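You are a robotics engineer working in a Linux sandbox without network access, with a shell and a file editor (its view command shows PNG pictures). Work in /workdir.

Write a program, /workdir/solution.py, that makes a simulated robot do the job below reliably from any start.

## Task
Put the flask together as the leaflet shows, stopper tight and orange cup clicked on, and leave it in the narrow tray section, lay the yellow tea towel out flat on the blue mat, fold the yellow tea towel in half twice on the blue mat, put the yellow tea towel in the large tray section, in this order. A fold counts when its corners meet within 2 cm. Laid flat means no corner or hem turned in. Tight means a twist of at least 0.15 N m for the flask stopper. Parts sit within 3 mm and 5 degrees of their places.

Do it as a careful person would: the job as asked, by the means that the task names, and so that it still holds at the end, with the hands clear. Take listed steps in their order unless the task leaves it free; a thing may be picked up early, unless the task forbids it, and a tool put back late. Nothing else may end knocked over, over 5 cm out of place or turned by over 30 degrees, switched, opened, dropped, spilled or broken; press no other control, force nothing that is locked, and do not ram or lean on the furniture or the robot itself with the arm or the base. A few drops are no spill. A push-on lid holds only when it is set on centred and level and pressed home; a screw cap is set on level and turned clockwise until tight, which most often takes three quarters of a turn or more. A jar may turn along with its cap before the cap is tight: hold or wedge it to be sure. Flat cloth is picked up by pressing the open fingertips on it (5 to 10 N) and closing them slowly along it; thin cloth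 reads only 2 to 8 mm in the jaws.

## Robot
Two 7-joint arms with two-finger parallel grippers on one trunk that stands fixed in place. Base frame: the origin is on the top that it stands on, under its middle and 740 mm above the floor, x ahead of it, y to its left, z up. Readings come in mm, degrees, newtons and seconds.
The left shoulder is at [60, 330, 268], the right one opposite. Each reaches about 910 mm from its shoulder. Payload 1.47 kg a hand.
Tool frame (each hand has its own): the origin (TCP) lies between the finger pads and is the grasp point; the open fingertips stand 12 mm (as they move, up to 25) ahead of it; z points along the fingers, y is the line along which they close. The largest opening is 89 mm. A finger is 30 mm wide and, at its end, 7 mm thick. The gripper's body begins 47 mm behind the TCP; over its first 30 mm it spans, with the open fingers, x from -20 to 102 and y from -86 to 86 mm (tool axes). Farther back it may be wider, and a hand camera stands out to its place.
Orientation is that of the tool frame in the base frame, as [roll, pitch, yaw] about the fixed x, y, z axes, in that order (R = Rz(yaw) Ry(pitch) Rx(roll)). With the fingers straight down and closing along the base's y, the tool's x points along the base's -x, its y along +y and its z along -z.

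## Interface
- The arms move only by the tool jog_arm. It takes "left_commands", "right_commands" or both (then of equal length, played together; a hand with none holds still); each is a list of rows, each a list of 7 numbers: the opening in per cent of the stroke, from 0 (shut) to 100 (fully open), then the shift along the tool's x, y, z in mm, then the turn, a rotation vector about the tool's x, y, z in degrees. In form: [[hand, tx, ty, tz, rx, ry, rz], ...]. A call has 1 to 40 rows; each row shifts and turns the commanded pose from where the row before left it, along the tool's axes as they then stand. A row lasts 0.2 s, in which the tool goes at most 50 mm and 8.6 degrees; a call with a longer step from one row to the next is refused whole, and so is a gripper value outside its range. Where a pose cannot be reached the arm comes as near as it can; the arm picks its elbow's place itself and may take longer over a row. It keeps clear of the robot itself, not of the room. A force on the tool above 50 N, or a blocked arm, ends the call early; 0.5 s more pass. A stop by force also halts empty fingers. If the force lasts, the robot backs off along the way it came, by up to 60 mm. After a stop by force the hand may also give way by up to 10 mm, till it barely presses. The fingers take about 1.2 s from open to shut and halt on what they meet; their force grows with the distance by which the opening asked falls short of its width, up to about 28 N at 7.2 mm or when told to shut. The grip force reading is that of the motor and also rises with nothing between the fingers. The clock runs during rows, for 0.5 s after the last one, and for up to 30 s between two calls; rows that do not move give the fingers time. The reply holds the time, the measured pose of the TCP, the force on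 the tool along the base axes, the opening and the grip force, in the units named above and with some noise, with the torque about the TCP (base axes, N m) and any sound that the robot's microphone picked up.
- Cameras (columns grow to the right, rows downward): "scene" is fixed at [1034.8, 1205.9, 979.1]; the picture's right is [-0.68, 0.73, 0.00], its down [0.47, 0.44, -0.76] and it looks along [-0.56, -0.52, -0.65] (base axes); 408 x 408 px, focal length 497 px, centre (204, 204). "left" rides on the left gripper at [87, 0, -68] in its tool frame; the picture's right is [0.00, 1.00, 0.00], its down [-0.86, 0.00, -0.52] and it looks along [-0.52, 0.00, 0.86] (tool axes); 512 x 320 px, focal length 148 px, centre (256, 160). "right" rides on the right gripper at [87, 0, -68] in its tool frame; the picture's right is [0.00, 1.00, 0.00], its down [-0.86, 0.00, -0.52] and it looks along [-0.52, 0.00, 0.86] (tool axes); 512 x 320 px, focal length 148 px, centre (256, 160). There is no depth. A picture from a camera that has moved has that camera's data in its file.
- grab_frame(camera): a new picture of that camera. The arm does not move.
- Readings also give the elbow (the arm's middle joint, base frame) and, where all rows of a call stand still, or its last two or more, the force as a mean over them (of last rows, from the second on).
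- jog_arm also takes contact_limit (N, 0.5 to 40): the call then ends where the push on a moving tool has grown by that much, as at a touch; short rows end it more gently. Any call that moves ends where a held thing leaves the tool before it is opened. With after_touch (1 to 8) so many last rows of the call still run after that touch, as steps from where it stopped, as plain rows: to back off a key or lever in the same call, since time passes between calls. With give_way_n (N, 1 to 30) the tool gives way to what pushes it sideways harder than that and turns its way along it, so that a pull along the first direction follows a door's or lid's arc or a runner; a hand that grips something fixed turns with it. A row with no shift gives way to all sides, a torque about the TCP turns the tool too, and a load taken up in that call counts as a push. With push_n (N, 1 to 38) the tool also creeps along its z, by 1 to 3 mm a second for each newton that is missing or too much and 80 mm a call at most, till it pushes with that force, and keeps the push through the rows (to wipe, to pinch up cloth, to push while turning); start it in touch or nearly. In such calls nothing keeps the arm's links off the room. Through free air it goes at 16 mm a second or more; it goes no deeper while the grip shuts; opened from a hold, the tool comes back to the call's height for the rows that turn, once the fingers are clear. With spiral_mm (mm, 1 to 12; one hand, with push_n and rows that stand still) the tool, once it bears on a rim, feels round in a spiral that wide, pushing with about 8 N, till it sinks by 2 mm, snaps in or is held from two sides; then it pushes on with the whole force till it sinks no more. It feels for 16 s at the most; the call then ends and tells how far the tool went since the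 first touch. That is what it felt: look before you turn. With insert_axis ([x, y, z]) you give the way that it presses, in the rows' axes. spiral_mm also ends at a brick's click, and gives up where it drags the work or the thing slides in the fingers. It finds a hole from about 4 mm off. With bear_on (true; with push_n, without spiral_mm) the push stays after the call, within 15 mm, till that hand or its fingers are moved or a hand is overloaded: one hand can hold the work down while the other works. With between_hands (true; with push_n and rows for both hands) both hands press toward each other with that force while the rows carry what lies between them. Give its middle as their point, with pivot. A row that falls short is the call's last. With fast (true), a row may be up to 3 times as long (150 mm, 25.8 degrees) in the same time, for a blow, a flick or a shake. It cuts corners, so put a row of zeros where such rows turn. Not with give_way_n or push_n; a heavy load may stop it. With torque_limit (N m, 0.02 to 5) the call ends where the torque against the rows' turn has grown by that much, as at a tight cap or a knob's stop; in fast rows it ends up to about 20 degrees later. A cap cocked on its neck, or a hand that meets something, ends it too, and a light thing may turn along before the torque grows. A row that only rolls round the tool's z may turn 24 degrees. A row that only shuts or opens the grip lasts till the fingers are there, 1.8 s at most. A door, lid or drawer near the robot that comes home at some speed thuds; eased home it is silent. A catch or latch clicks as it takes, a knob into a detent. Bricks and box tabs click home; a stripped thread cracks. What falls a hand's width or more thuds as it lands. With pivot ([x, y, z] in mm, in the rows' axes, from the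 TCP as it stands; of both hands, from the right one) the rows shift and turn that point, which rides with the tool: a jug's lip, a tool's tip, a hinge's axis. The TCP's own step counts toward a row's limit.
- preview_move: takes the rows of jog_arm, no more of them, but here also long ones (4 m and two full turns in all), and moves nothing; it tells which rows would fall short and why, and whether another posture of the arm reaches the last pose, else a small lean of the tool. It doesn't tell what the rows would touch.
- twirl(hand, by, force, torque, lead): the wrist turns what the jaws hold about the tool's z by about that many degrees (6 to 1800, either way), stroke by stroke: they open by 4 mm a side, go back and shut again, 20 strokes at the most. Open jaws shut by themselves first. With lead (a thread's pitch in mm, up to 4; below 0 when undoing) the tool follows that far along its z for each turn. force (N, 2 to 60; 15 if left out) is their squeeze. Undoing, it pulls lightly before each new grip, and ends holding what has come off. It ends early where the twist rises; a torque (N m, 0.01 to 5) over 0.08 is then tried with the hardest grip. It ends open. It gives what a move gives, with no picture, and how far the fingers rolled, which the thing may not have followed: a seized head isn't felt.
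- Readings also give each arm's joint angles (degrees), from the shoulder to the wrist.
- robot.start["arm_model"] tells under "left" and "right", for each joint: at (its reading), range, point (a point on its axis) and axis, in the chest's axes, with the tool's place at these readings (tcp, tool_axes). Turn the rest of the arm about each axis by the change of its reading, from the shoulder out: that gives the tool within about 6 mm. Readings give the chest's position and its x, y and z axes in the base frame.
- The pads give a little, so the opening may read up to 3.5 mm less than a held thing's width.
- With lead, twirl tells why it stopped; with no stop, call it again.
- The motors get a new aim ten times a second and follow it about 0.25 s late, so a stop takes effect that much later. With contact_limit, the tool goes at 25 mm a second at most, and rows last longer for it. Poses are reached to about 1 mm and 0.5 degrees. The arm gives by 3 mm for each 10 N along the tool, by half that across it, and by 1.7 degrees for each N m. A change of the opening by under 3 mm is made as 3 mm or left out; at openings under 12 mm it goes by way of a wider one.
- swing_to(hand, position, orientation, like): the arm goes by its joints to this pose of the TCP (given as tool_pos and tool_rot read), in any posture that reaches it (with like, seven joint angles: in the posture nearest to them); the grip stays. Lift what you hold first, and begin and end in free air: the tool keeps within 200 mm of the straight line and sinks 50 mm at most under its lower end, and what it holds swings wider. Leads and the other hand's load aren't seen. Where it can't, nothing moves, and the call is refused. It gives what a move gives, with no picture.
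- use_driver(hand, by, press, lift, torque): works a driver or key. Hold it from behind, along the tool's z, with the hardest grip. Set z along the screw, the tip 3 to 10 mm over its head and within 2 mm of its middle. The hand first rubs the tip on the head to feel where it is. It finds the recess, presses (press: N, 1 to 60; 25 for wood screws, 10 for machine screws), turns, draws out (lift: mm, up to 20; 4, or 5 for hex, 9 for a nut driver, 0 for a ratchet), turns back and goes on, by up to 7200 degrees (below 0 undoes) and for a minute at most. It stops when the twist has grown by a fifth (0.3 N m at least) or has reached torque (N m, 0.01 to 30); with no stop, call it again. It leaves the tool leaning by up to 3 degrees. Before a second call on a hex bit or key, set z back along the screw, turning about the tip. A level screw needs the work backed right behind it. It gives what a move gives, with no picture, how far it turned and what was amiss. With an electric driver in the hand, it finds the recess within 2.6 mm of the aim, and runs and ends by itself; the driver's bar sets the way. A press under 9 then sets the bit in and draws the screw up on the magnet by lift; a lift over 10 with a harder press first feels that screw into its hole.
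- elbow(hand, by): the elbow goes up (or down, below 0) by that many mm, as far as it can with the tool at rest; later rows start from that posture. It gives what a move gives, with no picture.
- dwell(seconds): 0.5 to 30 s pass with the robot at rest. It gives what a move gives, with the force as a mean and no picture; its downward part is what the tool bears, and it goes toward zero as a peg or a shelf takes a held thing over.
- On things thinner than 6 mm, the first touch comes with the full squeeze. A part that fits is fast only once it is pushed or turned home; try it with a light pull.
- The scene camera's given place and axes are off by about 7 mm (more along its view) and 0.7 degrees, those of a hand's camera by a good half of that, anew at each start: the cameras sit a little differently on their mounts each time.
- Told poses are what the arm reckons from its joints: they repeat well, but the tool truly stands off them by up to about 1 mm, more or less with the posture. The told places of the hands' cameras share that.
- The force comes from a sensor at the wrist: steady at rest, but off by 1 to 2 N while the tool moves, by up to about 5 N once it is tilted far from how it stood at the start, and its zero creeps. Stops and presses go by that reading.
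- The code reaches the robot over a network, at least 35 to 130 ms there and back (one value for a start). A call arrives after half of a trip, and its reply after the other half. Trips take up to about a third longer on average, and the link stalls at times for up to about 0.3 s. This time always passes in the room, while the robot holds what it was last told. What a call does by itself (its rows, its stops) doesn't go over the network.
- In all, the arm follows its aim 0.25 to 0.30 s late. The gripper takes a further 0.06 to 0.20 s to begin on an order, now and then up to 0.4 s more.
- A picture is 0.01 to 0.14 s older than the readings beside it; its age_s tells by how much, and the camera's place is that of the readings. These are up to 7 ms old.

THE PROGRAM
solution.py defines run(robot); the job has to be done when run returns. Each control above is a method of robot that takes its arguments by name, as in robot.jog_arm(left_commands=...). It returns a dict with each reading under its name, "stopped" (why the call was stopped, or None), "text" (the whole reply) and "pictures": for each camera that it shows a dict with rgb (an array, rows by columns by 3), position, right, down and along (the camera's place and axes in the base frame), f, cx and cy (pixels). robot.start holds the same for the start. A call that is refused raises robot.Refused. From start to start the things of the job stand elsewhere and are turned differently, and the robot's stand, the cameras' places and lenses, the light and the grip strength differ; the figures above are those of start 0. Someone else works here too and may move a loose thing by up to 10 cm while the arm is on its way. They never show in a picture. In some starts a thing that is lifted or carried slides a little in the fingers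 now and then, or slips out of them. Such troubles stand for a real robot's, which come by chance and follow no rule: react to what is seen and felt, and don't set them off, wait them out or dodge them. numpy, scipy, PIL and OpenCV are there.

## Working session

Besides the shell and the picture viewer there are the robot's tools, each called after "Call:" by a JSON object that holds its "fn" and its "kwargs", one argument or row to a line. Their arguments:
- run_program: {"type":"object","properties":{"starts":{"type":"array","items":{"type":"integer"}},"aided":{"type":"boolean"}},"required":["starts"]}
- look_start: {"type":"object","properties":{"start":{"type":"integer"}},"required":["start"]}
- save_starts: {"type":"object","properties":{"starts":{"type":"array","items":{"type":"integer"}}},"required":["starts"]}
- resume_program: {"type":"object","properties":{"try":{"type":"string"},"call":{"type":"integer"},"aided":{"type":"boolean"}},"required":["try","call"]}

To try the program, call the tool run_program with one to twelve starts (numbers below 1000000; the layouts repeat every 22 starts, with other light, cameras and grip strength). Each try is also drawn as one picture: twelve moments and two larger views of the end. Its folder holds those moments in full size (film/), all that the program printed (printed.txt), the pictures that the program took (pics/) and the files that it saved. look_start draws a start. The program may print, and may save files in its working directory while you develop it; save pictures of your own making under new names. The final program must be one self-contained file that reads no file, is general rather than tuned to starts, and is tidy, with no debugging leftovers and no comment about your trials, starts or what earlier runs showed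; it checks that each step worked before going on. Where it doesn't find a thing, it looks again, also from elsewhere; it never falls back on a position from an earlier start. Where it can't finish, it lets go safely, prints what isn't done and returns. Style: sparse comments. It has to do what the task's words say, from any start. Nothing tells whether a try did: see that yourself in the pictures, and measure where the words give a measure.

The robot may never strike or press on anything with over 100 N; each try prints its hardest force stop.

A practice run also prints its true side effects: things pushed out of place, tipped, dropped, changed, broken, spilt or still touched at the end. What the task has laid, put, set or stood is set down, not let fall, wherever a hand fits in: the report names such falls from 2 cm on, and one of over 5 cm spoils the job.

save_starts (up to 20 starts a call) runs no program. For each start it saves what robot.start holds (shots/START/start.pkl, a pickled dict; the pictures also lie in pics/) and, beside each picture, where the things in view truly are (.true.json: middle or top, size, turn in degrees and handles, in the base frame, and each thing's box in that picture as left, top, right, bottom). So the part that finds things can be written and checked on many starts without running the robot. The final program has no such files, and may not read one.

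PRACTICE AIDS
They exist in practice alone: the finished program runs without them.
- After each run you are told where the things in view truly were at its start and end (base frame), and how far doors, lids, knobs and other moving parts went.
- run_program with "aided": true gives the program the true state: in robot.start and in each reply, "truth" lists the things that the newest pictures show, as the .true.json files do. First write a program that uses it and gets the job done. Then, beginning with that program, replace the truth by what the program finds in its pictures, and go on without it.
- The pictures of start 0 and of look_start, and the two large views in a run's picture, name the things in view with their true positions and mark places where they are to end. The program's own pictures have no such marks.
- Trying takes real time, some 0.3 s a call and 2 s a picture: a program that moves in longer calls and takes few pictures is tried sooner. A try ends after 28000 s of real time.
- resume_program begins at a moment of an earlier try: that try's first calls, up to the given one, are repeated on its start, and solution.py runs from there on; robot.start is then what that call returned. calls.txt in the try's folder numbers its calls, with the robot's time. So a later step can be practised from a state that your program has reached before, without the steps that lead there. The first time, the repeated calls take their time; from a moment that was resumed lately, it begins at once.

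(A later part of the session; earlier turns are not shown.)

```bash
cd /workdir && cat src/a_head.py src/b_motion.py src/c_view.py
```

```text
"""Assemble a flask, then spread, fold and stow a tea towel, with two arms."""
from itertools import product
from typing import Callable, NamedTuple

import cv2
import numpy as np
from scipy import ndimage, optimize
from scipy.spatial.transform import Rotation

BOTH = LEFT, RIGHT = 'left', 'right'
UP = np.array([0.0, 0.0, 1.0])


class Trouble(Exception):
    pass


# ---------------------------------------------------------------- geometry

def unit(v):
    v = np.asarray(v, float)
    return v / (np.linalg.norm(v) + 1e-12)


def dist(a, b):
    return float(np.linalg.norm(np.asarray(a, float) - np.asarray(b, float)))


def at(xy, z):
    return np.array([xy[0], xy[1], z], float)


def heading(v):
    return float(np.degrees(np.arctan2(v[1], v[0])))


def direction(angle):
    return np.array([np.cos(np.radians(angle)), np.sin(np.radians(angle))])


def wrap(angle, period=360.0):
    return (angle + period / 2) % period - period / 2


def turn(rotvec):
    return Rotation.from_rotvec(rotvec, degrees=True).as_matrix()


def rotvec(matrix):
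    return Rotation.from_matrix(matrix).as_rotvec(degrees=True)


def frame(z, x):
    z = unit(z)
    x = unit(np.asarray(x, float) - z * np.dot(x, z))
    return np.column_stack([x, np.cross(z, x), z])


def down(yaw, lean=0.0, toward=0.0):
    """Fingers down, camera on the side `yaw`, tips leaning by `lean` to the side `toward`."""
    return turn(at(direction(toward - 90), 0) * lean) @ frame(-UP, at(direction(yaw), 0))


# ---------------------------------------------------------------- arms

ELBOW_LIMIT = -105      # the elbows keep ahead of this x, clear of the window
LEANS = range(-40, 41, 8)


class Chain:
    """Kinematics of one arm in the base frame."""

    def __init__(self, model, chest):
        self.zero = np.array(model['at'], float)
        self.range = np.array(model['range'], float)
        self.points = np.array(model['point'], float) + chest
        self.axes = np.array([unit(a) for a in model['axis']])
        self.tcp = np.array(model['tcp'], float) + chest
        self.tool = Rotation.from_matrix(np.array(model['tool_axes'], float).T).as_matrix()
        self.base = self.points[0, :2]
        self.sense = np.sign(self.axes[0, 2])

    def forward(self, q):
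        rot, shift = np.eye(3), np.zeros(3)
        points, axes = [], []
        steps = Rotation.from_rotvec(self.axes * (q - self.zero)[:, None], degrees=True).as_matrix()
        for point, axis, step in zip(self.points, self.axes, steps):
            points.append(rot @ point + shift)
            axes.append(rot @ axis)
            shift = shift + rot @ (point - step @ point)
            rot = rot @ step
        return rot @ self.tcp + shift, rot @ self.tool, np.array(points), np.array(axes)

    def inverse(self, pos, rot):
        """Joint angles for a pose with the elbow up, or None when it is not within easy reach."""
        wrist = pos - 200 * rot[:, 2]
        q = np.array([self.sense * heading(wrist[:2] - self.base), 0, 0, 110, 0, 70, 0], float)
        free = [0, 1, 3, 4, 5, 6]
        for count in range(60):
            p, r, points, axes = self.forward(q)
            if count == 0:
                x = r.T @ rot[:, 0]
                q[6] = heading(x) * np.sign(axes[6] @ r[:, 2])
                continue
            error = np.r_[pos - p, 200 * np.radians(rotvec(rot @ r.T))]
            if np.linalg.norm(error) < 0.5:
                q[6] = wrap(q[6])
                inside = (q > self.range[:, 0] + 6) & (q < self.range[:, 1] - 6)
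                return q if inside.all() and q[3] > 30 and points[3, 0] > ELBOW_LIMIT else None
            jac = np.vstack([np.cross(axes, p - points).T, 200 * axes.T])[:, free]
            step = np.degrees(np.linalg.solve(jac.T @ jac + 100 * np.eye(6), jac.T @ error))
            q[free] += step * min(1.0, 20 / np.abs(step).max())
        return None

    def roll_between(self, q0, q1):
        rots = [self.forward(q0 + (q1 - q0) * s)[1] for s in np.linspace(0, 1, 9)]
        return sum(rotvec(a.T @ b)[2] for a, b in zip(rots, rots[1:]))


class Arms:
    """Moves the hands to poses given in the base frame."""

    def __init__(self, robot):
        self.robot = robot
        self.state = robot.start
        chest = np.array(robot.start['chest position'], float)
        self.chain = {h: Chain(robot.start['arm_model'][h], chest) for h in (LEFT, RIGHT)} \
            if 'arm_model' in robot.start else load_chains()
        self.grip = {h: self.percent(self.width(h)) if self.width(h) > 9 else 0.0 for h in (LEFT, RIGHT)}
        self.aim = {h: (self.pos(h), self.rot(h)) for h in (LEFT, RIGHT)}

    def pos(self, hand):
        return np.array(self.state[hand + '_tool_pos'], float)

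    def rot(self, hand):
        return Rotation.from_euler('xyz', self.state[hand + '_tool_rot'], degrees=True).as_matrix()

    def joints(self, hand):
        return np.array(self.state[hand + '_joint angles'], float)

    def width(self, hand):
        return float(self.state[hand + '_grip_width'])

    def force(self, hand):
        return np.array(self.state[hand + '_force'], float)

    def outward(self, hand, xy):
        return heading(np.asarray(xy)[:2] - self.chain[hand].base)

    @staticmethod
    def percent(width):
        return float(np.clip(width / 0.89, 0, 100))

    def call(self, name, aims=None, **args):
        """Call the robot, and keep track of the poses that the next rows start from."""
        self.state = getattr(self.robot, name)(**args)
        trace(self, name, args)
        for hand, aim in (aims or {}).items():
            near = aim and dist(aim[0], self.pos(hand)) < 3 and np.abs(rotvec(aim[1].T @ self.rot(hand))).max() < 2
            self.aim[hand] = aim if near and not self.state['stopped'] else (self.pos(hand), self.rot(hand))
        return self.state

    def jog(self, rows, aims=None, **options):
        commands = {h + '_commands': [[float(v) for v in row] for row in r] for h, r in rows.items()}
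        return self.call('jog_arm', aims or dict.fromkeys(rows), **commands, **options)

    def still(self, hand, count=1):
        return [[self.grip[hand], 0, 0, 0, 0, 0, 0]] * count

    def set_grip(self, widths):
        for hand, width in widths.items():
            self.grip[hand] = self.percent(width)
        return self.jog({h: self.still(h) for h in widths}, {h: self.aim[h] for h in widths})

    def leg(self, hand, start, goal, joints, around):
        """A function from 0..1 to poses, the number of rows it needs, and the joints at its end."""
        (p0, r0), (p1, r1) = start, goal
        chain = self.chain[hand]
        swing = np.cross(UP, r0.T @ r1[:, 2])
        swing = unit(swing) * np.degrees(np.arctan2(np.linalg.norm(swing), r0[:, 2] @ r1[:, 2]))
        roll = rotvec((r0 @ turn(swing)).T @ r1)[2]
        if around or abs(roll) > 20:
            end = chain.inverse(p1, r1)
            if end is not None:
                roll += 360 * round((chain.roll_between(joints, end) - roll) / 360)
                joints = end
        a, b = p0[:2] - chain.base, p1[:2] - chain.base

        def pose(s):
            p = p0 + (p1 - p0) * s
            if around:
                radius = np.linalg.norm(a) * (1 - s) + np.linalg.norm(b) * s
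                p[:2] = chain.base + radius * direction(heading(a) * (1 - s) + heading(b) * s)
            return p, r0 @ turn(swing * s) @ turn(UP * roll * s)

        marks = [pose(s)[0] for s in np.linspace(0, 1, 9)]
        length = 8 * max(dist(u, v) for u, v in zip(marks, marks[1:]))
        return pose, length, np.hypot(np.linalg.norm(swing), roll), joints

    def move(self, ways, step=45.0, around=False, hold=0, **options):
        """Lead each hand through its list of (position, orientation); the hands keep in step."""
        poses = {h: [self.aim[h]] for h in ways}
        joints = {h: self.joints(h) for h in ways}
        for goals in zip(*ways.values()):
            legs, count = {}, 1
            for hand, (p, r) in zip(ways, goals):
                start = poses[hand][-1]
                goal = np.asarray(p, float), start[1] if r is None else r
                legs[hand], length, angle, joints[hand] = self.leg(hand, start, goal, joints[hand], around)
                count = max(count, int(np.ceil(length / step)), int(np.ceil(angle / 8.2)))
            for hand in ways:
                poses[hand] += [legs[hand](i / count) for i in range(1, count + 1)]
        rows = {h: [[self.grip[h], *(r0.T @ (p1 - p0)), *rotvec(r0.T @ r1)]
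                    for (p0, r0), (p1, r1) in zip(way, way[1:])] + self.still(h, hold)
                for h, way in poses.items()}
        for first in range(0, len(rows[next(iter(rows))]), 40):
            aims = {h: way[:first + 41][-1] for h, way in poses.items()}
            self.jog({h: r[first:first + 40] for h, r in rows.items()}, aims, **options)
            if self.state['stopped']:
                return False
        return all(dist(self.pos(h), poses[h][-1][0]) < 8 for h in ways)

    def go(self, hand, pos, rot=None, **options):
        return self.move({hand: [(pos, rot)]}, **options)

    def rise(self, hand, z):
        if self.pos(hand)[2] < z - 3:
            self.go(hand, at(self.aim[hand][0], z))

    def swing(self, hand, pos, rot):
        """Go by the joints to a pose, ending with the elbow up."""
        pos = np.asarray(pos, float)
        like = self.chain[hand].inverse(pos, rot)
        if like is None:
            raise Trouble(f'the {hand} hand does not reach {pos.round()}')
        pitch = -np.arcsin(np.clip(rot[2, 0], -1, 1))
        yaw = np.arctan2(rot[1, 0], rot[0, 0]) if np.hypot(*rot[:2, 0]) > 1e-6 else 0.0
        rest = (turn(UP * np.degrees(yaw)) @ turn([0, np.degrees(pitch), 0])).T @ rot
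        angles = np.degrees([np.arctan2(rest[2, 1], rest[1, 1]), pitch, yaw])
        self.call('swing_to', {hand: (pos, rot)}, hand=hand, position=pos.tolist(), orientation=angles.tolist(),
                  like=like.tolist())

    def tidy(self, hand):
        """Bring a drifted elbow back up."""
        if abs(self.joints(hand)[2]) > 25 or self.state[hand + '_elbow'][0] < ELBOW_LIMIT:
            self.call('elbow', {hand: self.aim[hand]}, hand=hand, by=150)

    def travel(self, hand, pos, rot, over):
        """Go to a pose, crossing the table no lower than `over`."""
        if dist(self.pos(hand)[:2], pos[:2]) < 20:
            over = 0
        self.rise(hand, over)
        self.swing(hand, at(pos, max(over, pos[2])), rot)
        if over > pos[2]:
            self.go(hand, pos, hold=1)

    def reach(self, hand, tips, yaw, twists=(0,)):
        """A pose with the shut fingertips at a point, closing level, leaning as little as the reach allows."""
        for lean, twist in sorted(product(LEANS, twists), key=lambda c: 2 * abs(c[0]) + abs(c[1])):
            pose = tips_at(tips, down(yaw + twist, lean, yaw + twist))
            if self.chain[hand].inverse(*pose) is not None:
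                return pose
        raise Trouble(f'the {hand} hand does not reach {np.round(tips)}')

    def shift(self, hands, *steps, **options):
        """Move hands by steps from where they truly are, which after a push is not where they were sent."""
        self.move({h: [(self.pos(h) + s, None) for s in np.cumsum(steps, axis=0)] for h in hands}, **options)
        self.aim.update({h: (self.pos(h), self.rot(h)) for h in hands})

    def feel(self, hand, z, limit=3, step=5):
        """Go straight down to z, or to the first touch; tell whether there was one."""
        self.go(hand, at(self.aim[hand][0], z), step=step, contact_limit=limit)
        return bool(self.state['stopped'])

    def push(self, hand, force, **options):
        return self.jog({hand: self.still(hand, 5)}, push_n=force, **options)

    def tips(self, hand):
        return self.pos(hand) + self.rot(hand)[:, 2] * fingers(self.width(hand))

    def picture(self, camera):
        reply = self.robot.grab_frame(camera=camera)
        record(self, camera, reply)
        return reply['pictures'][camera]


def fingers(width):
    """How far the fingertips stand ahead of the TCP at an opening."""
    return float(np.interp(width, [25, 40, 58, 75, 89], [25, 24, 21, 17, 12]))


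def tips_at(point, rot):
    return np.asarray(point, float) - rot[:, 2] * fingers(0), rot


# ---------------------------------------------------------------- pictures

class Lens:
    """What has been learnt about one hand camera: its mounting error and its colour cast."""

    def __init__(self):
        self.mount = np.zeros(6)
        self.gain = np.ones(3)


class View:
    """A picture with its pinhole camera."""

    def __init__(self, picture, lens):
        self.lens = lens
        self.rgb = np.asarray(picture['rgb'], np.float32)
        self.told_origin = np.array(picture['position'], float)
        self.told_axes = np.array([picture['right'], picture['down'], picture['along']], float)
        self.f = float(picture['f'])
        self.centre = np.array([picture['cx'], picture['cy']], float) - 0.5

    def pose(self):
        return self.told_origin + self.lens.mount[:3] @ self.told_axes, turn(self.lens.mount[3:]) @ self.told_axes

    def project(self, points):
        origin, axes = self.pose()
        local = (np.asarray(points, float) - origin) @ axes.T
        return self.centre + self.f * local[..., :2] / np.maximum(local[..., 2:], 1e-3)

    def on_plane(self, pixels, z):
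        origin, axes = self.pose()
        flat = (np.asarray(pixels, float) - self.centre) / self.f
        ray = np.concatenate([flat, np.ones_like(flat[..., :1])], -1) @ axes
        return origin + ray * (z - origin[2]) / ray[..., 2:]

    def sample(self, points):
        """Balanced colours at a 2-d array of points, and which points are seen past the gripper."""
        pixels = self.project(points).astype(np.float32)
        colours = cv2.remap(self.rgb, pixels[..., 0], pixels[..., 1], cv2.INTER_LINEAR,
                            borderMode=cv2.BORDER_REPLICATE)
        across, below = np.moveaxis(np.abs(pixels - (self.centre[0], 0)), -1, 0)
        slope = (below - self.centre[1]) / self.f
        gripper = (slope > 0.11) & (across / self.f < 0.42 + 1.15 * slope)
        seen = (across < self.centre[0] - 1) & (pixels[..., 1] > 1) & (slope < 0.72) & ~gripper
        return (colours + 6) * self.lens.gain, seen


class Grid:
    """A level raster of points in the base frame."""

    def __init__(self, low, high, cell):
        self.low, self.cell = np.array(low[:2], float), cell
        self.xy = np.stack(np.meshgrid(*[np.arange(a, b, cell) for a, b in zip(self.low, high)], indexing='ij'), -1)

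    def points(self, z):
        return np.dstack([self.xy, np.full(self.xy.shape[:2], float(z))])

    def place(self, index):
        return self.low + self.cell * np.asarray(index, float)

    def within(self, xy, radius):
        return np.linalg.norm(self.xy - np.asarray(xy)[:2], axis=-1) < radius

    def outline(self, mask):
        """The boundary of the largest patch of a mask, in mm."""
        contours = cv2.findContours(mask.astype(np.uint8), cv2.RETR_EXTERNAL, cv2.CHAIN_APPROX_NONE)[0]
        if not contours:
            return np.zeros((0, 2))
        return self.place(max(contours, key=cv2.contourArea)[:, 0, ::-1])


TABLE = Grid((60, -60), (540, 980), 2.0)


def chroma(colours):
    """Red over blue and red over green, as logarithms."""
    logs = np.log(colours)
    return logs[..., 0] - logs[..., 2], logs[..., 0] - logs[..., 1]


def disc(radius):
    return cv2.getStructuringElement(cv2.MORPH_ELLIPSE, (2 * radius + 1, 2 * radius + 1))


def morph(mask, operation, radius):
    return cv2.morphologyEx(mask.astype(np.uint8), operation, disc(radius)) > 0


class Box:
    """A rectangle on the table; its first side runs nearest to the x axis."""

    def __init__(self, centre, size, yaw):
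        self.centre, self.size, self.yaw = np.array(centre, float), np.array(size, float), float(yaw)
        self.axes = np.array([direction(yaw), direction(yaw + 90)])

    @classmethod
    def around(cls, points):
        centre, size, yaw = cv2.minAreaRect(np.asarray(points, np.float32))
        quarters = round(yaw / 90)
        return cls(centre, size[::-1] if quarters % 2 else size, yaw - 90 * quarters)

    def local(self, xy):
        return (np.asarray(xy)[..., :2] - self.centre) @ self.axes.T

    def world(self, local):
        return self.centre + np.asarray(local, float) @ self.axes

    def outside(self, xy):
        return np.max(np.abs(self.local(xy)) - self.size / 2, axis=-1)

    def corner(self, signs):
        return self.world(self.size / 2 * signs)


def balance(views):
    """Set the camera's gains so that the commonest near-grey, the table top, comes out grey."""
    tints = []
    for view in views:
        colours, seen = view.sample(TABLE.points(0))
        tints.append(np.dstack(chroma(cv2.blur(colours, (5, 5))))[seen])
    counts, warm, red = np.histogram2d(*np.concatenate(tints).T, bins=60, range=[(-0.3, 0.3)] * 2)
    i, j = np.unravel_index(np.argmax(ndimage.gaussian_filter(counts, 1.5)), counts.shape)
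    gain = np.array([0, red[j] + 0.005, warm[i] + 0.005])
    views[0].lens.gain *= np.exp(gain - gain.mean())


def vote(views, test, z=0, grid=TABLE):
    """For each cell, the share of the views seeing it whose colour there passes a test."""
    passed, seen_by = 0, 0
    for view in views:
        colours, seen = view.sample(grid.points(z))
        passed = passed + (seen & test(*chroma(cv2.blur(colours, (3, 3)))))
        seen_by = seen_by + seen
    return passed / np.maximum(seen_by, 1)


def is_blue(warm, red):
    return (warm < -0.15) & (warm < red - 0.08)


def is_yellow(warm, red):
    return (warm > 0.55) & (red < 0.42 * warm) & (red > 0)


def rough_mat(views):
    mask = morph((vote(views, is_blue) > 0.4) | (vote(views, is_yellow) > 0.3), cv2.MORPH_CLOSE, 5)
    outline = TABLE.outline(morph(mask & (TABLE.xy[..., 0] < 490), cv2.MORPH_OPEN, 20))
    if len(outline) < 400:
        raise Trouble('the mat is not in sight')
    return Box.around(outline)


def mat_edges(view, mat, reach):
    """Pixels where blue meets grey along the mat's sides, each with its axis and side."""
    found = []
    steps = np.linspace(-reach, reach, 41)
    for axis, side in ((0, 1), (0, -1), (1, 1), (1, -1)):
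        along = np.arange(-mat.size[1 - axis] / 2 + 15, mat.size[1 - axis] / 2 - 15, 2.0)
        local = np.zeros((len(along), len(steps), 2))
        local[..., axis] = side * (mat.size[axis] / 2 + steps)
        local[..., 1 - axis] = along[:, None]
        points = np.dstack([mat.world(local), np.ones(local.shape[:2])])
        colours, seen = view.sample(points)
        colours = ndimage.uniform_filter1d(colours, 7, axis=0)
        warm, red = chroma(colours)
        for row in range(3, len(along) - 3, 5):
            inner, outer = np.median(warm[row, :8]), np.median(warm[row, -8:])
            if not seen[row].all() or inner > -0.25 or abs(outer) > 0.1 or np.abs(red[row, -8:]).max() > 0.1:
                continue
            if warm[row].max() > 0.15 or np.ptp(np.log(colours[row, -8:, 1])) > 0.2:
                continue
            level = colours[row, :, 2] - colours[row, :, 0]
            step = np.argmin(np.convolve(level, [1] * 4 + [-1] * 4, 'valid')[4:-4]) + 8
            high, low = level[step - 8:step - 4].mean(), level[step + 4:step + 8].mean()
            if high - low > 6:
                place = step - 4.5 + np.sum((level[step - 4:step + 4] - low) / (high - low))
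                point = points[row, 0] + (points[row, 1] - points[row, 0]) * place
                found.append([*view.project(point), axis, side])
    return np.array(found).reshape(-1, 4)


def calibrate(views, mat, learn_mat):
    """Fit the camera's mounting, and the mat if asked, so that the mat's sides agree in all views."""
    lens = views[0].lens
    for reach in (30, 14, 10):
        edges = [mat_edges(view, mat, reach) for view in views]
        known = np.r_[mat.centre, mat.size, mat.yaw]

        def misfit(guess):
            lens.mount = guess[:6]
            box = Box(guess[6:8], guess[8:10], guess[10])
            errors = [guess[:3] / 8, guess[3:6] / 0.8, (guess[6:] - known) * (0.02 if learn_mat else 50)]
            for view, found in zip(views, edges):
                points = view.on_plane(found[:, :2], 1)
                axis = found[:, 2].astype(int)
                gap = box.local(points)[np.arange(len(axis)), axis] * found[:, 3] - box.size[axis] / 2
                errors.append(gap * 300 / np.linalg.norm(points - view.told_origin, axis=1))
            return np.concatenate(errors)

        fit = optimize.least_squares(misfit, np.r_[lens.mount, known], loss='soft_l1', f_scale=0.7, diff_step=None)
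        lens.mount = fit.x[:6]
        mat = Box(fit.x[6:8], fit.x[8:10], fit.x[10])
        log('calib', reach, [len(e) for e in edges], lens.mount.round(2), fit.x[6:].round(1), np.median(np.abs(fit.fun)).round(2))
    return mat
```

```bash
cd /workdir && cat src/h_towel.py
```

```text
# ---------------------------------------------------------------- the towel

TOWEL = np.array([292.0, 434.0])
SIDE = {LEFT: 1, RIGHT: -1}
TWISTS = range(-90, 91, 15)
ROUNDS = 4
STRIP, PACKET = TOWEL / (2, 1), TOWEL / 2
CORNERS = list(product((-1, 1), repeat=2))


class Grasp(NamedTuple):
    pose: tuple
    opening: float
    shut: tuple = None      # the pose that the hand goes to while it shuts


class TowelWork:
    """Spreads, folds and stows the towel."""

    def __init__(self, bench):
        self.bench, self.arms, self.mat = bench, bench.arms, bench.mat
        self.middle = self.mat.centre[1] + 8
        self.far = self.mat.corner((1, 0))[0]

    def see(self, pos, z=3, box=None, hand=LEFT):
        """The towel's silhouette from a place, or failing that from higher up."""
        for higher in (0, 80, 160):
            self.arms.travel(hand, np.add(pos, (0, 0, higher), dtype=float), down(0), over=130)
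            try:
                shape = Shape(self.bench.look(hand), self.mat, z, box)
                tw()
                log('box', shape.box.centre.round(), shape.box.size.round(), round(shape.box.yaw), round(shape.area / TOWEL.prod(), 3), [round(shape.gap(s)) for s in product((-1, 1), repeat=2)])
                return shape
            except Trouble:
                continue
        raise Trouble('the towel is not in sight')

    def overview(self):
        return self.see((345, self.middle, 330))

    def holds(self, *hands):
        return all(0.5 < self.arms.width(h) < 28 for h in hands)

    def pinch(self, grasps, force=7, rows=3):
        """Press the open fingertips on the cloth and shut them along it."""
        arms = self.arms
        for hand, grasp in grasps.items():
            arms.grip[hand] = arms.percent(grasp.opening)
        arms.move({h: [(g.pose[0] + UP * 20, g.pose[1])] for h, g in grasps.items()}, hold=3)
        arms.move({h: [(g.pose[0] - UP * (fingers(0) - fingers(g.opening)), None)] for h, g in grasps.items()},
                  step=5, contact_limit=4)
        arms.jog({h: arms.still(h, 5) for h in grasps}, push_n=force)
        shutting = {}
        for hand, grasp in grasps.items():
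            (p0, r0), (p1, r1) = grasp.pose, grasp.shut or grasp.pose
            row = np.r_[r0.T @ (p1 - p0) * (1, 1, 0), rotvec(r0.T @ r1)] / rows
            shutting[hand] = [[g, *row] for g in np.linspace(arms.grip[hand], 7, rows + 1)[1:]] + [[0] * 7]
            arms.grip[hand] = 0.0
        arms.jog(shutting, push_n=force)
        arms.shift(grasps, UP * 25, step=15, hold=2)
        log('pinch', [(h, arms.tips(h).round(), arms.width(h), near_corner(arms.tips(h)[:2])) for h in grasps])

    def take(self, spots):
        """Pinch up the top layer; spots gives each hand a (point, way to go deeper in, yaw)."""
        for extra in (0, 8, 16):
            try:
                grasps = {h: Grasp(self.arms.reach(h, at(xy + extra * inward, 6), yaw, TWISTS), 44 + extra)
                          for h, (xy, inward, yaw) in spots.items() if not (extra and self.holds(h))}
            except Trouble:
                break
            for hand, grasp in grasps.items():
                self.arms.travel(hand, grasp.pose[0] + UP * 70, grasp.pose[1], over=130)
            self.pinch(grasps)
            if self.holds(*spots):
                return True
        self.put_down()
        return False

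    def take_corners(self, shape, corners):
        """Take two corners, with the fingers closing across the line between them."""
        line = heading(corners[LEFT] - corners[RIGHT])
        inward = {h: direction(shape.inward(xy)) for h, xy in corners.items()}
        return self.take({h: (xy + 28 * inward[h], inward[h], line) for h, xy in corners.items()})

    def take_tip(self, hand, shape, tip):
        """Take one corner, so that it will point away from the other hand."""
        inward = direction(shape.inward(tip))
        return self.take({hand: (tip + 28 * inward, inward, heading(-SIDE[hand] * inward))})

    def release(self, hands, away=(0, 0), opening=40):
        self.arms.set_grip(dict.fromkeys(hands, opening))
        self.arms.shift(hands, at(away, 12), UP * 85, step=30)
        if RIGHT in hands:
            self.bench.park()

    def put_down(self):
        """Lower the shut hands and let go."""
        arms = self.arms
        shut = [h for h in BOTH if arms.grip[h] == 0]
        if shut:
            arms.move({h: [(at(np.minimum(arms.pos(h)[:2], (self.far, np.inf)), 60), None)] for h in shut}, 10,
                      contact_limit=6)
            self.release(shut)

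    def lead(self, marks, span, middle=None, step=30, **options):
        """Lead both hands, a span apart across the table, through marks of (x, height)."""
        middle = self.middle if middle is None else middle
        self.arms.move({h: [self.arms.reach(h, (x, middle + side * span / 2, z), 90) for x, z in marks]
                        for h, side in SIDE.items()}, step, **options)
        for hand in BOTH:
            self.arms.tidy(hand)

    def span(self):
        return dist(self.arms.tips(LEFT)[:2], self.arms.tips(RIGHT)[:2])

    def stretch(self, x, most, middle=None):
        """Lift both held corners and draw them apart until the cloth is taut; gives the span."""
        arms = self.arms
        span = min(self.span(), most) - 15
        arms.shift(BOTH, UP * 70)
        self.lead([(x, 300)], span, middle, hold=1)
        arms.move({h: [(arms.aim[h][0] + (0, side * (most - span) / 2, 0), None)] for h, side in SIDE.items()},
                  step=3.5, contact_limit=2)
        log('span', span, self.span(), arms.state['stopped'] is not None, arms.width(LEFT), arms.width(RIGHT))
        return self.span() - 4

    def shake(self, hands, stroke=70):
        """Swing the hanging towel so that clinging flaps fall open."""
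        arms = self.arms
        rows = {h: [[0, 0, s * stroke * np.sign(arms.rot(h)[0, 1]), 0, 0, 0, 0]
                    for s in (0.5, 0, -1, 0, 1, 0, -1, 0, 1, 0, -0.5, 0, 0, 0, 0)] for h in hands}
        arms.jog(rows, {h: arms.aim[h] for h in hands}, fast=True)
        log('note shake', [arms.width(h) for h in hands])

    def lay(self, way, shake=False):
        """Hang the towel from its held hem and lay it down, going away from the robot (1) or toward it (-1)."""
        arms = self.arms
        span = self.stretch(self.far - 67 - 90 * (way > 0), 415)
        if shake:
            self.shake(BOTH)
        if way > 0:
            marks = [(-320, 300), (-316, 245), (-200, 170), (-70, 70), (-20, 25), (2, 14)]
        else:
            marks = [(73, 300), (73, 200), (-17, 130), (-167, 50), (-247, 30), (-284, 30)]
        self.lead([(self.far + marks[0][0], marks[0][1])], span, hold=3)
        self.lead([(self.far + x, z) for x, z in marks[1:]], span, step=25)
        if way < 0:
            arms.set_grip(dict.fromkeys(BOTH, 40))
            for x, y in (-262, -6), (-335, 22):
                poses = {h: arms.reach(h, (self.far + x, self.middle + side * (span / 2 + y), 8), 90)
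                         for h, side in SIDE.items()}
                arms.move({h: [(p + UP * 15 * abs(r[2, 0]), r)] for h, (p, r) in poses.items()}, 10)
        self.release(BOTH, (10 * way, 0))

    def string_out(self):
        """Hang the towel from the left hand and draw it out across the mat."""
        arms = self.arms
        start, end = np.array([self.far, self.middle - 280]), np.array([self.far - 260, self.middle + 280])
        yaw = heading(end - start)
        arms.shift([LEFT], UP * 80)
        arms.swing(LEFT, *arms.reach(LEFT, (self.far - 65, np.clip(arms.pos(LEFT)[1], 200, 450), 555), yaw))
        self.shake([LEFT])
        arms.move({LEFT: [arms.reach(LEFT, at(start, 545), yaw)]}, 25, hold=5)
        marks = [(0.08, 490), (0.3, 375), (0.65, 130), (0.8, 60), (1, 24)]
        arms.move({LEFT: [arms.reach(LEFT, at(start + (end - start) * s, z), yaw) for s, z in marks]}, 35)
        return self.holds(LEFT)

    def take_diagonal(self, shape):
        """The end that trails behind a dragged cloth is a corner, and opposite a dragged corner."""
        spot = shape.farthest(shape.centre)
        for attempt in range(6):
            if not (self.take_tip(LEFT, shape, spot) and self.string_out()):
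                self.put_down()
                shape = self.overview()
                spot = shape.farthest(spot)
                continue
            head = self.arms.tips(LEFT)[:2]
            shape = self.see((360, self.middle - 150, 300), hand=RIGHT)
            tail = shape.farthest(head)
            log('length', dist(head, tail), near_corner(head), near_corner(tail))
            if dist(head, tail) > 455 and tail[0] < self.far + 25 and tail[1] < 285:
                return self.take_tip(RIGHT, shape, tail) and self.holds(LEFT)
            self.bench.park()
            self.release([LEFT])
            flaps = [c for c in shape.corners() if min(dist(c, head), dist(c, tail)) > 150]
            spot = flaps[0] if flaps and attempt % 3 == 2 else tail
        return False

    def take_long_hem(self):
        """Lay down the held diagonal, so that the other corners trail, and take both ends of a long hem."""
        span = self.stretch(self.far, 505, self.middle + 20)
        marks = [(13, 250), (-47, 210), (-187, 65), (-242, 16)]
        self.lead([(self.far + x, z) for x, z in marks], span, self.middle + 20)
        self.release(BOTH)
        shape = self.overview()
        left, right = shape.extreme((-0.5, 1)), shape.extreme((-0.5, -1))
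        flaps = [c for c in shape.corners() if self.far - 140 < c[0] < self.far + 35]
        hems = [(left, c) for c in flaps] + [(c, right) for c in flaps]
        hems = [hem for hem in hems if 360 < dist(*hem) < 465 and hem[1][1] < 290]
        # the two halves overlap, and only the upper one's hem comes free when it is lifted
        on_top = [shape.runs_along((left + right) / 2 + (70, 0), heading(a - b)) for a, b in hems]
        log('flaps', [(c, round(dist(c, left)), round(dist(c, right)), near_corner(c)) for c in flaps], on_top)
        return max(on_top, default=0) > 0 and self.take_corners(shape, dict(zip(BOTH, hems[np.argmax(on_top)])))

    def retrieve(self):
        """Bring the towel back to the mat from the tray."""
        tray = self.bench.tray
        shape = self.see(at(tray.world((LARGE_AT, -80)), 300), 15)
        free = (tray.outside(TABLE.xy) > 35) | (large_section(tray).outside(TABLE.xy) < -35)
        free &= ~TABLE.within(tray.world((NARROW_AT, 0)), 140)
        spot = peak(TABLE, ndimage.distance_transform_edt(shape.mask) * free)[0]
        if self.take({LEFT: (spot, np.zeros(2), 0)}):
            self.string_out()
            self.release([LEFT])

    def lies_as(self, shape, size, slack, gap):
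        """Whether the towel lies on the mat as a rectangle of this size."""
        return (np.abs(shape.box.size - size - 2 * FRINGE).max() < slack and shape.area > 0.95 * size.prod()
                and max(shape.gap(c) for c in CORNERS) < gap and abs(shape.box.yaw) < 10
                and max(self.mat.outside(shape.corner(c)) for c in CORNERS) < 2)

    def iron(self, start, end, z):
        """Pass the shut fingertips just over the cloth, which runs out its waves and curls."""
        arms = self.arms
        yaw = wrap(heading(end - start), 180) + 90
        poses = [arms.reach(LEFT, at(xy, z), yaw - 180 * (yaw > 90 + arms.outward(LEFT, end))) for xy in (start, end)]
        (first, rot), (last, end_rot) = [(pos + UP * 15 * abs(rot[2, 0]), rot) for pos, rot in poses]
        arms.travel(LEFT, first + UP * 45, rot, over=105)
        arms.set_grip({LEFT: 0})
        arms.move({LEFT: [(first, rot), (last, end_rot), (last + UP * 50, end_rot)]}, 14)
        arms.set_grip({LEFT: 44})

    def hems(self, shape):
        """Where the hems meet at each corner and how much cloth is missing there, each seen from above it."""
        near = {side: self.see((145, shape.box.corner((-1, side))[1] - 25 * side, 210), box=shape.box)
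                for side in (-1, 1)}
        views = {c: shape if c[0] > 0 else near[c[1]] for c in CORNERS}
        log('note stripes', near[-1].stripes((-1, -1)).round(1), near_corner(shape.corner((-1, -1))))
        log('note hems', [(view.square_corner(c).round(), round(view.gap(c))) for c, view in views.items()])
        return {c: (view.square_corner(c), view.gap(c)) for c, view in views.items()}

    def smooth(self, shape):
        """Iron out curled corners; gives the four corners if the towel then lies flat."""
        for attempt in range(2):
            if not self.lies_as(shape, TOWEL, 20, 30):
                return None
            hems = self.hems(shape)
            if max(gap for _, gap in hems.values()) < 10:
                return {c: xy for c, (xy, _) in hems.items()}
            if attempt == 0:
                for c, (xy, gap) in hems.items():
                    if gap >= 10:
                        log('note iron', c)
                        self.iron(xy - 50 * np.array(c), xy + 10 * np.array(c), 7.5)
                shape = self.overview()
        return None

    def spread(self):
        """Lay the towel out flat; the hem that trails comes out smooth, so the two long hems take turns."""
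        way, in_a_row = 1, 0
        for _ in range(30):
            self.put_down()
            shape = self.overview()
            if way < 0 and self.lies_as(shape, TOWEL, 20, 30):
                flat = self.smooth(shape)
                if flat:
                    log('FLAT')
                    return flat
                shape = self.overview()
            nearly = shape.area > 0.7 * TOWEL.prod() and abs(shape.box.yaw) < 25
            if self.bench.tray.outside(shape.outline).min() < 15:
                self.retrieve()
                continue
            if nearly and shape.box.size[1] > (370 if in_a_row < 2 else 430) and in_a_row < 6:
                way, in_a_row = -way, in_a_row + 1
                held = self.take_corners(shape, {h: shape.corner((way, side)) for h, side in SIDE.items()})
            else:
                way, in_a_row = 1, 0
                held = self.take_diagonal(shape) and self.take_long_hem()
            if held:
                log('LAY', way)
                self.lay(way, shake=in_a_row == 0)
        raise Trouble('the towel could not be laid out flat')

    def fold_lengthwise(self, corners):
        """Lift the towel by its middle line, let the halves hang together, and draw it back over the table's edge."""
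        log('STAGE fold1')
        ends = {h: corners[1, side] + unit(corners[-1, side] - corners[1, side]) * (STRIP[0] + FRINGE) for h, side in SIDE.items()}
        along, centre = unit(ends[LEFT] - ends[RIGHT]), (ends[LEFT] + ends[RIGHT]) / 2
        if not self.take({h: (ends[h] - 20 * side * along, -side * along, heading(along)) for h, side in SIDE.items()}):
            return None
        span = self.span()
        self.lead([(centre[0], 160)], span, centre[1], step=25, hold=2)
        if not self.holds(*BOTH):
            return None
        self.lead([(self.far + 73, 160)], span + 4, step=25, hold=10)
        self.lead([(self.far + x, z) for x, z in [(73, 90), (-17, 55), (-119, 20), (-162, 8)]], span + 4, step=20)
        self.release(BOTH, (-15, 0), opening=30)
        strip = self.overview()
        return strip if self.lies_as(strip, STRIP, 22, 30) else None

    def take_edge(self, edge, outward, bite, leans):
        """One finger stands on the cloth while the other sweeps all its layers up against it."""
        openings, yaw = (bite + 14, 6), wrap(heading(outward) + 90, 180)
        start, shut = [tips_at(at(edge + outward * (opening / 2 - bite), 8), down(yaw, -lean, heading(outward)))
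                       for opening, lean in zip(openings, leans)]
        self.arms.travel(LEFT, start[0] + UP * 50, start[1], over=110)
        self.pinch({LEFT: Grasp(start, openings[0], shut)}, 8, rows=6)
        return self.holds(LEFT)

    def draw(self, origin, way, marks, step=25, yaw=None):
        """Lead the left hand, closing along a line, through marks of (distance along it, height)."""
        rot = down(wrap(heading(way) + 90, 180) if yaw is None else yaw)
        self.arms.move({LEFT: [tips_at(at(origin + way * along, z), rot) for along, z in marks]}, step, hold=1)
        return self.holds(LEFT)

    def end_of(self, box, side, z):
        """The two corners at one end of the folded towel, from close by."""
        shape = self.see(at(box.corner((0, side)) - (20, 20 * side), 210), z)
        return [shape.extreme(np.array([s, side]) @ box.axes) - FRINGE * side * box.axes[1] for s in (-1, 1)]

    def pat(self, corner, along, across, floor):
        """Press down the waves behind the open corner."""
        self.arms.set_grip({LEFT: 0})
        yaw = self.arms.state[LEFT + '_tool_rot'][2]
        marks = [(back, floor + z) for back in (-55, -35, -15) for z in (48, 9, 9, 48)]
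        self.draw(corner - 20 * across, along, marks, 15, yaw)
        self.arms.set_grip({LEFT: 44})

    def examine(self, corner, along, across, floor):
        """Look down on the folded towel's open corner."""
        rot = down(heading(across))
        self.arms.travel(LEFT, at(corner - 70 * along - 107 * across, 170), rot, over=170)
        packet = Shape(self.bench.look(LEFT), self.mat, floor + 9)
        tw(); log('box', packet.box.centre.round(), packet.box.size.round(), round(packet.box.yaw))
        return packet

    def fold_across(self, strip):
        """Lay the strip's right end on its left end, open corner on open corner."""
        log('STAGE fold2')
        VAR['fold'] = v = (VAR['fold'] + 1) % 3
        log('VARIANT fold', v)
        (across, along), bite, inset = strip.box.axes, (46, 46, 34)[v], 40
        goal = self.end_of(strip.box, 1, 6)[1]
        near, far = self.end_of(strip.box, -1, 6)
        edge = far + unit(near - far) * inset
        if not self.take_edge(edge, -along, bite, ((5, 5), (1.8, 4.5), (2.2, 4.5))[v]):
            return None
        log('note', near, far, goal)
        line = goal - across * inset
        self.draw(line, along, [(-340, 90), (-284, 130)])
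        self.bench.look(LEFT); tw()
        if not self.draw(line, along, [(-230, 170), (-130, 110), (-24 - bite, 55)]):
            return None
        self.draw(line, along, [(9 - bite, 16)], 20)
        self.bench.look(LEFT); tw()
        self.arms.set_grip({LEFT: 36})
        self.draw(line, along, [(24 - bite, 20), (22, 20), (32, 50), (10, 100)], 12)
        self.examine(goal, along, across, 1)
        side = goal - across * 14
        self.iron(side - along * 75, side + along * 25, 20)
        return self.examine(goal, along, across, 1)

    def carry(self, packet, corner, along, across, floor):
        """Hang the folded towel from its open end, which keeps the corners together, and lay it down elsewhere."""
        VAR['stow'] = v = (VAR['stow'] + 1) % 3
        log('VARIANT stow', v)
        bite, inset = (68, 70, 52)[v], 58
        edge = packet.box.corner((1, 1)) - (inset + FRINGE, FRINGE) @ packet.box.axes
        outward = packet.box.axes[1]
        if not self.take_edge(edge, outward, bite, ((6, 6), (2.8, 7), (3.5, 7))[v]):
            return None
        if not self.draw(edge, -outward, [(110, 100), (150, 170), (150, 235)]):
            return None
        self.bench.look(LEFT); tw()
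        line, yaw = (corner - inset * across, along), heading(across)
        hanging, end = 212 - bite + floor, 12 - bite
        self.draw(*line, [(-192, 235)], 30, yaw)
        self.draw(*line, [(-200, hanging + 30)], 15, yaw)
        self.draw(*line, [(-204, hanging + 6), (-172, hanging - 18), (end - 58, floor + 66), (end - 23, floor + 38),
                          (end, floor + 34)], 16, yaw)
        self.bench.look(LEFT); tw()
        self.arms.set_grip({LEFT: 70})
        self.arms.shift([LEFT], UP * 50)
        self.examine(corner, along, across, floor)
        self.pat(corner, along, across, floor)
        return self.examine(corner, along, across, floor)

    def stow(self, packet):
        log('STAGE stow')
        self.bench.check_tray()
        tray = self.bench.tray
        packet = self.examine(packet.box.corner((1, 1)), *packet.box.axes[::-1], 1)
        return self.carry(packet, tray.world((142, -76)), tray.axes[0], -tray.axes[1], TRAY_FLOOR)

    def run(self):
        for _ in range(ROUNDS):
            try:
                log('STAGE spread')
                strip = self.fold_lengthwise(self.spread())
                packet = strip and self.fold_across(strip)
                if packet and self.stow(packet):
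                    return
            except self.arms.robot.Refused as why:
                log('note refused', why)
            finally:
                self.put_down()
        raise Trouble('the towel is not folded and in the tray')
```

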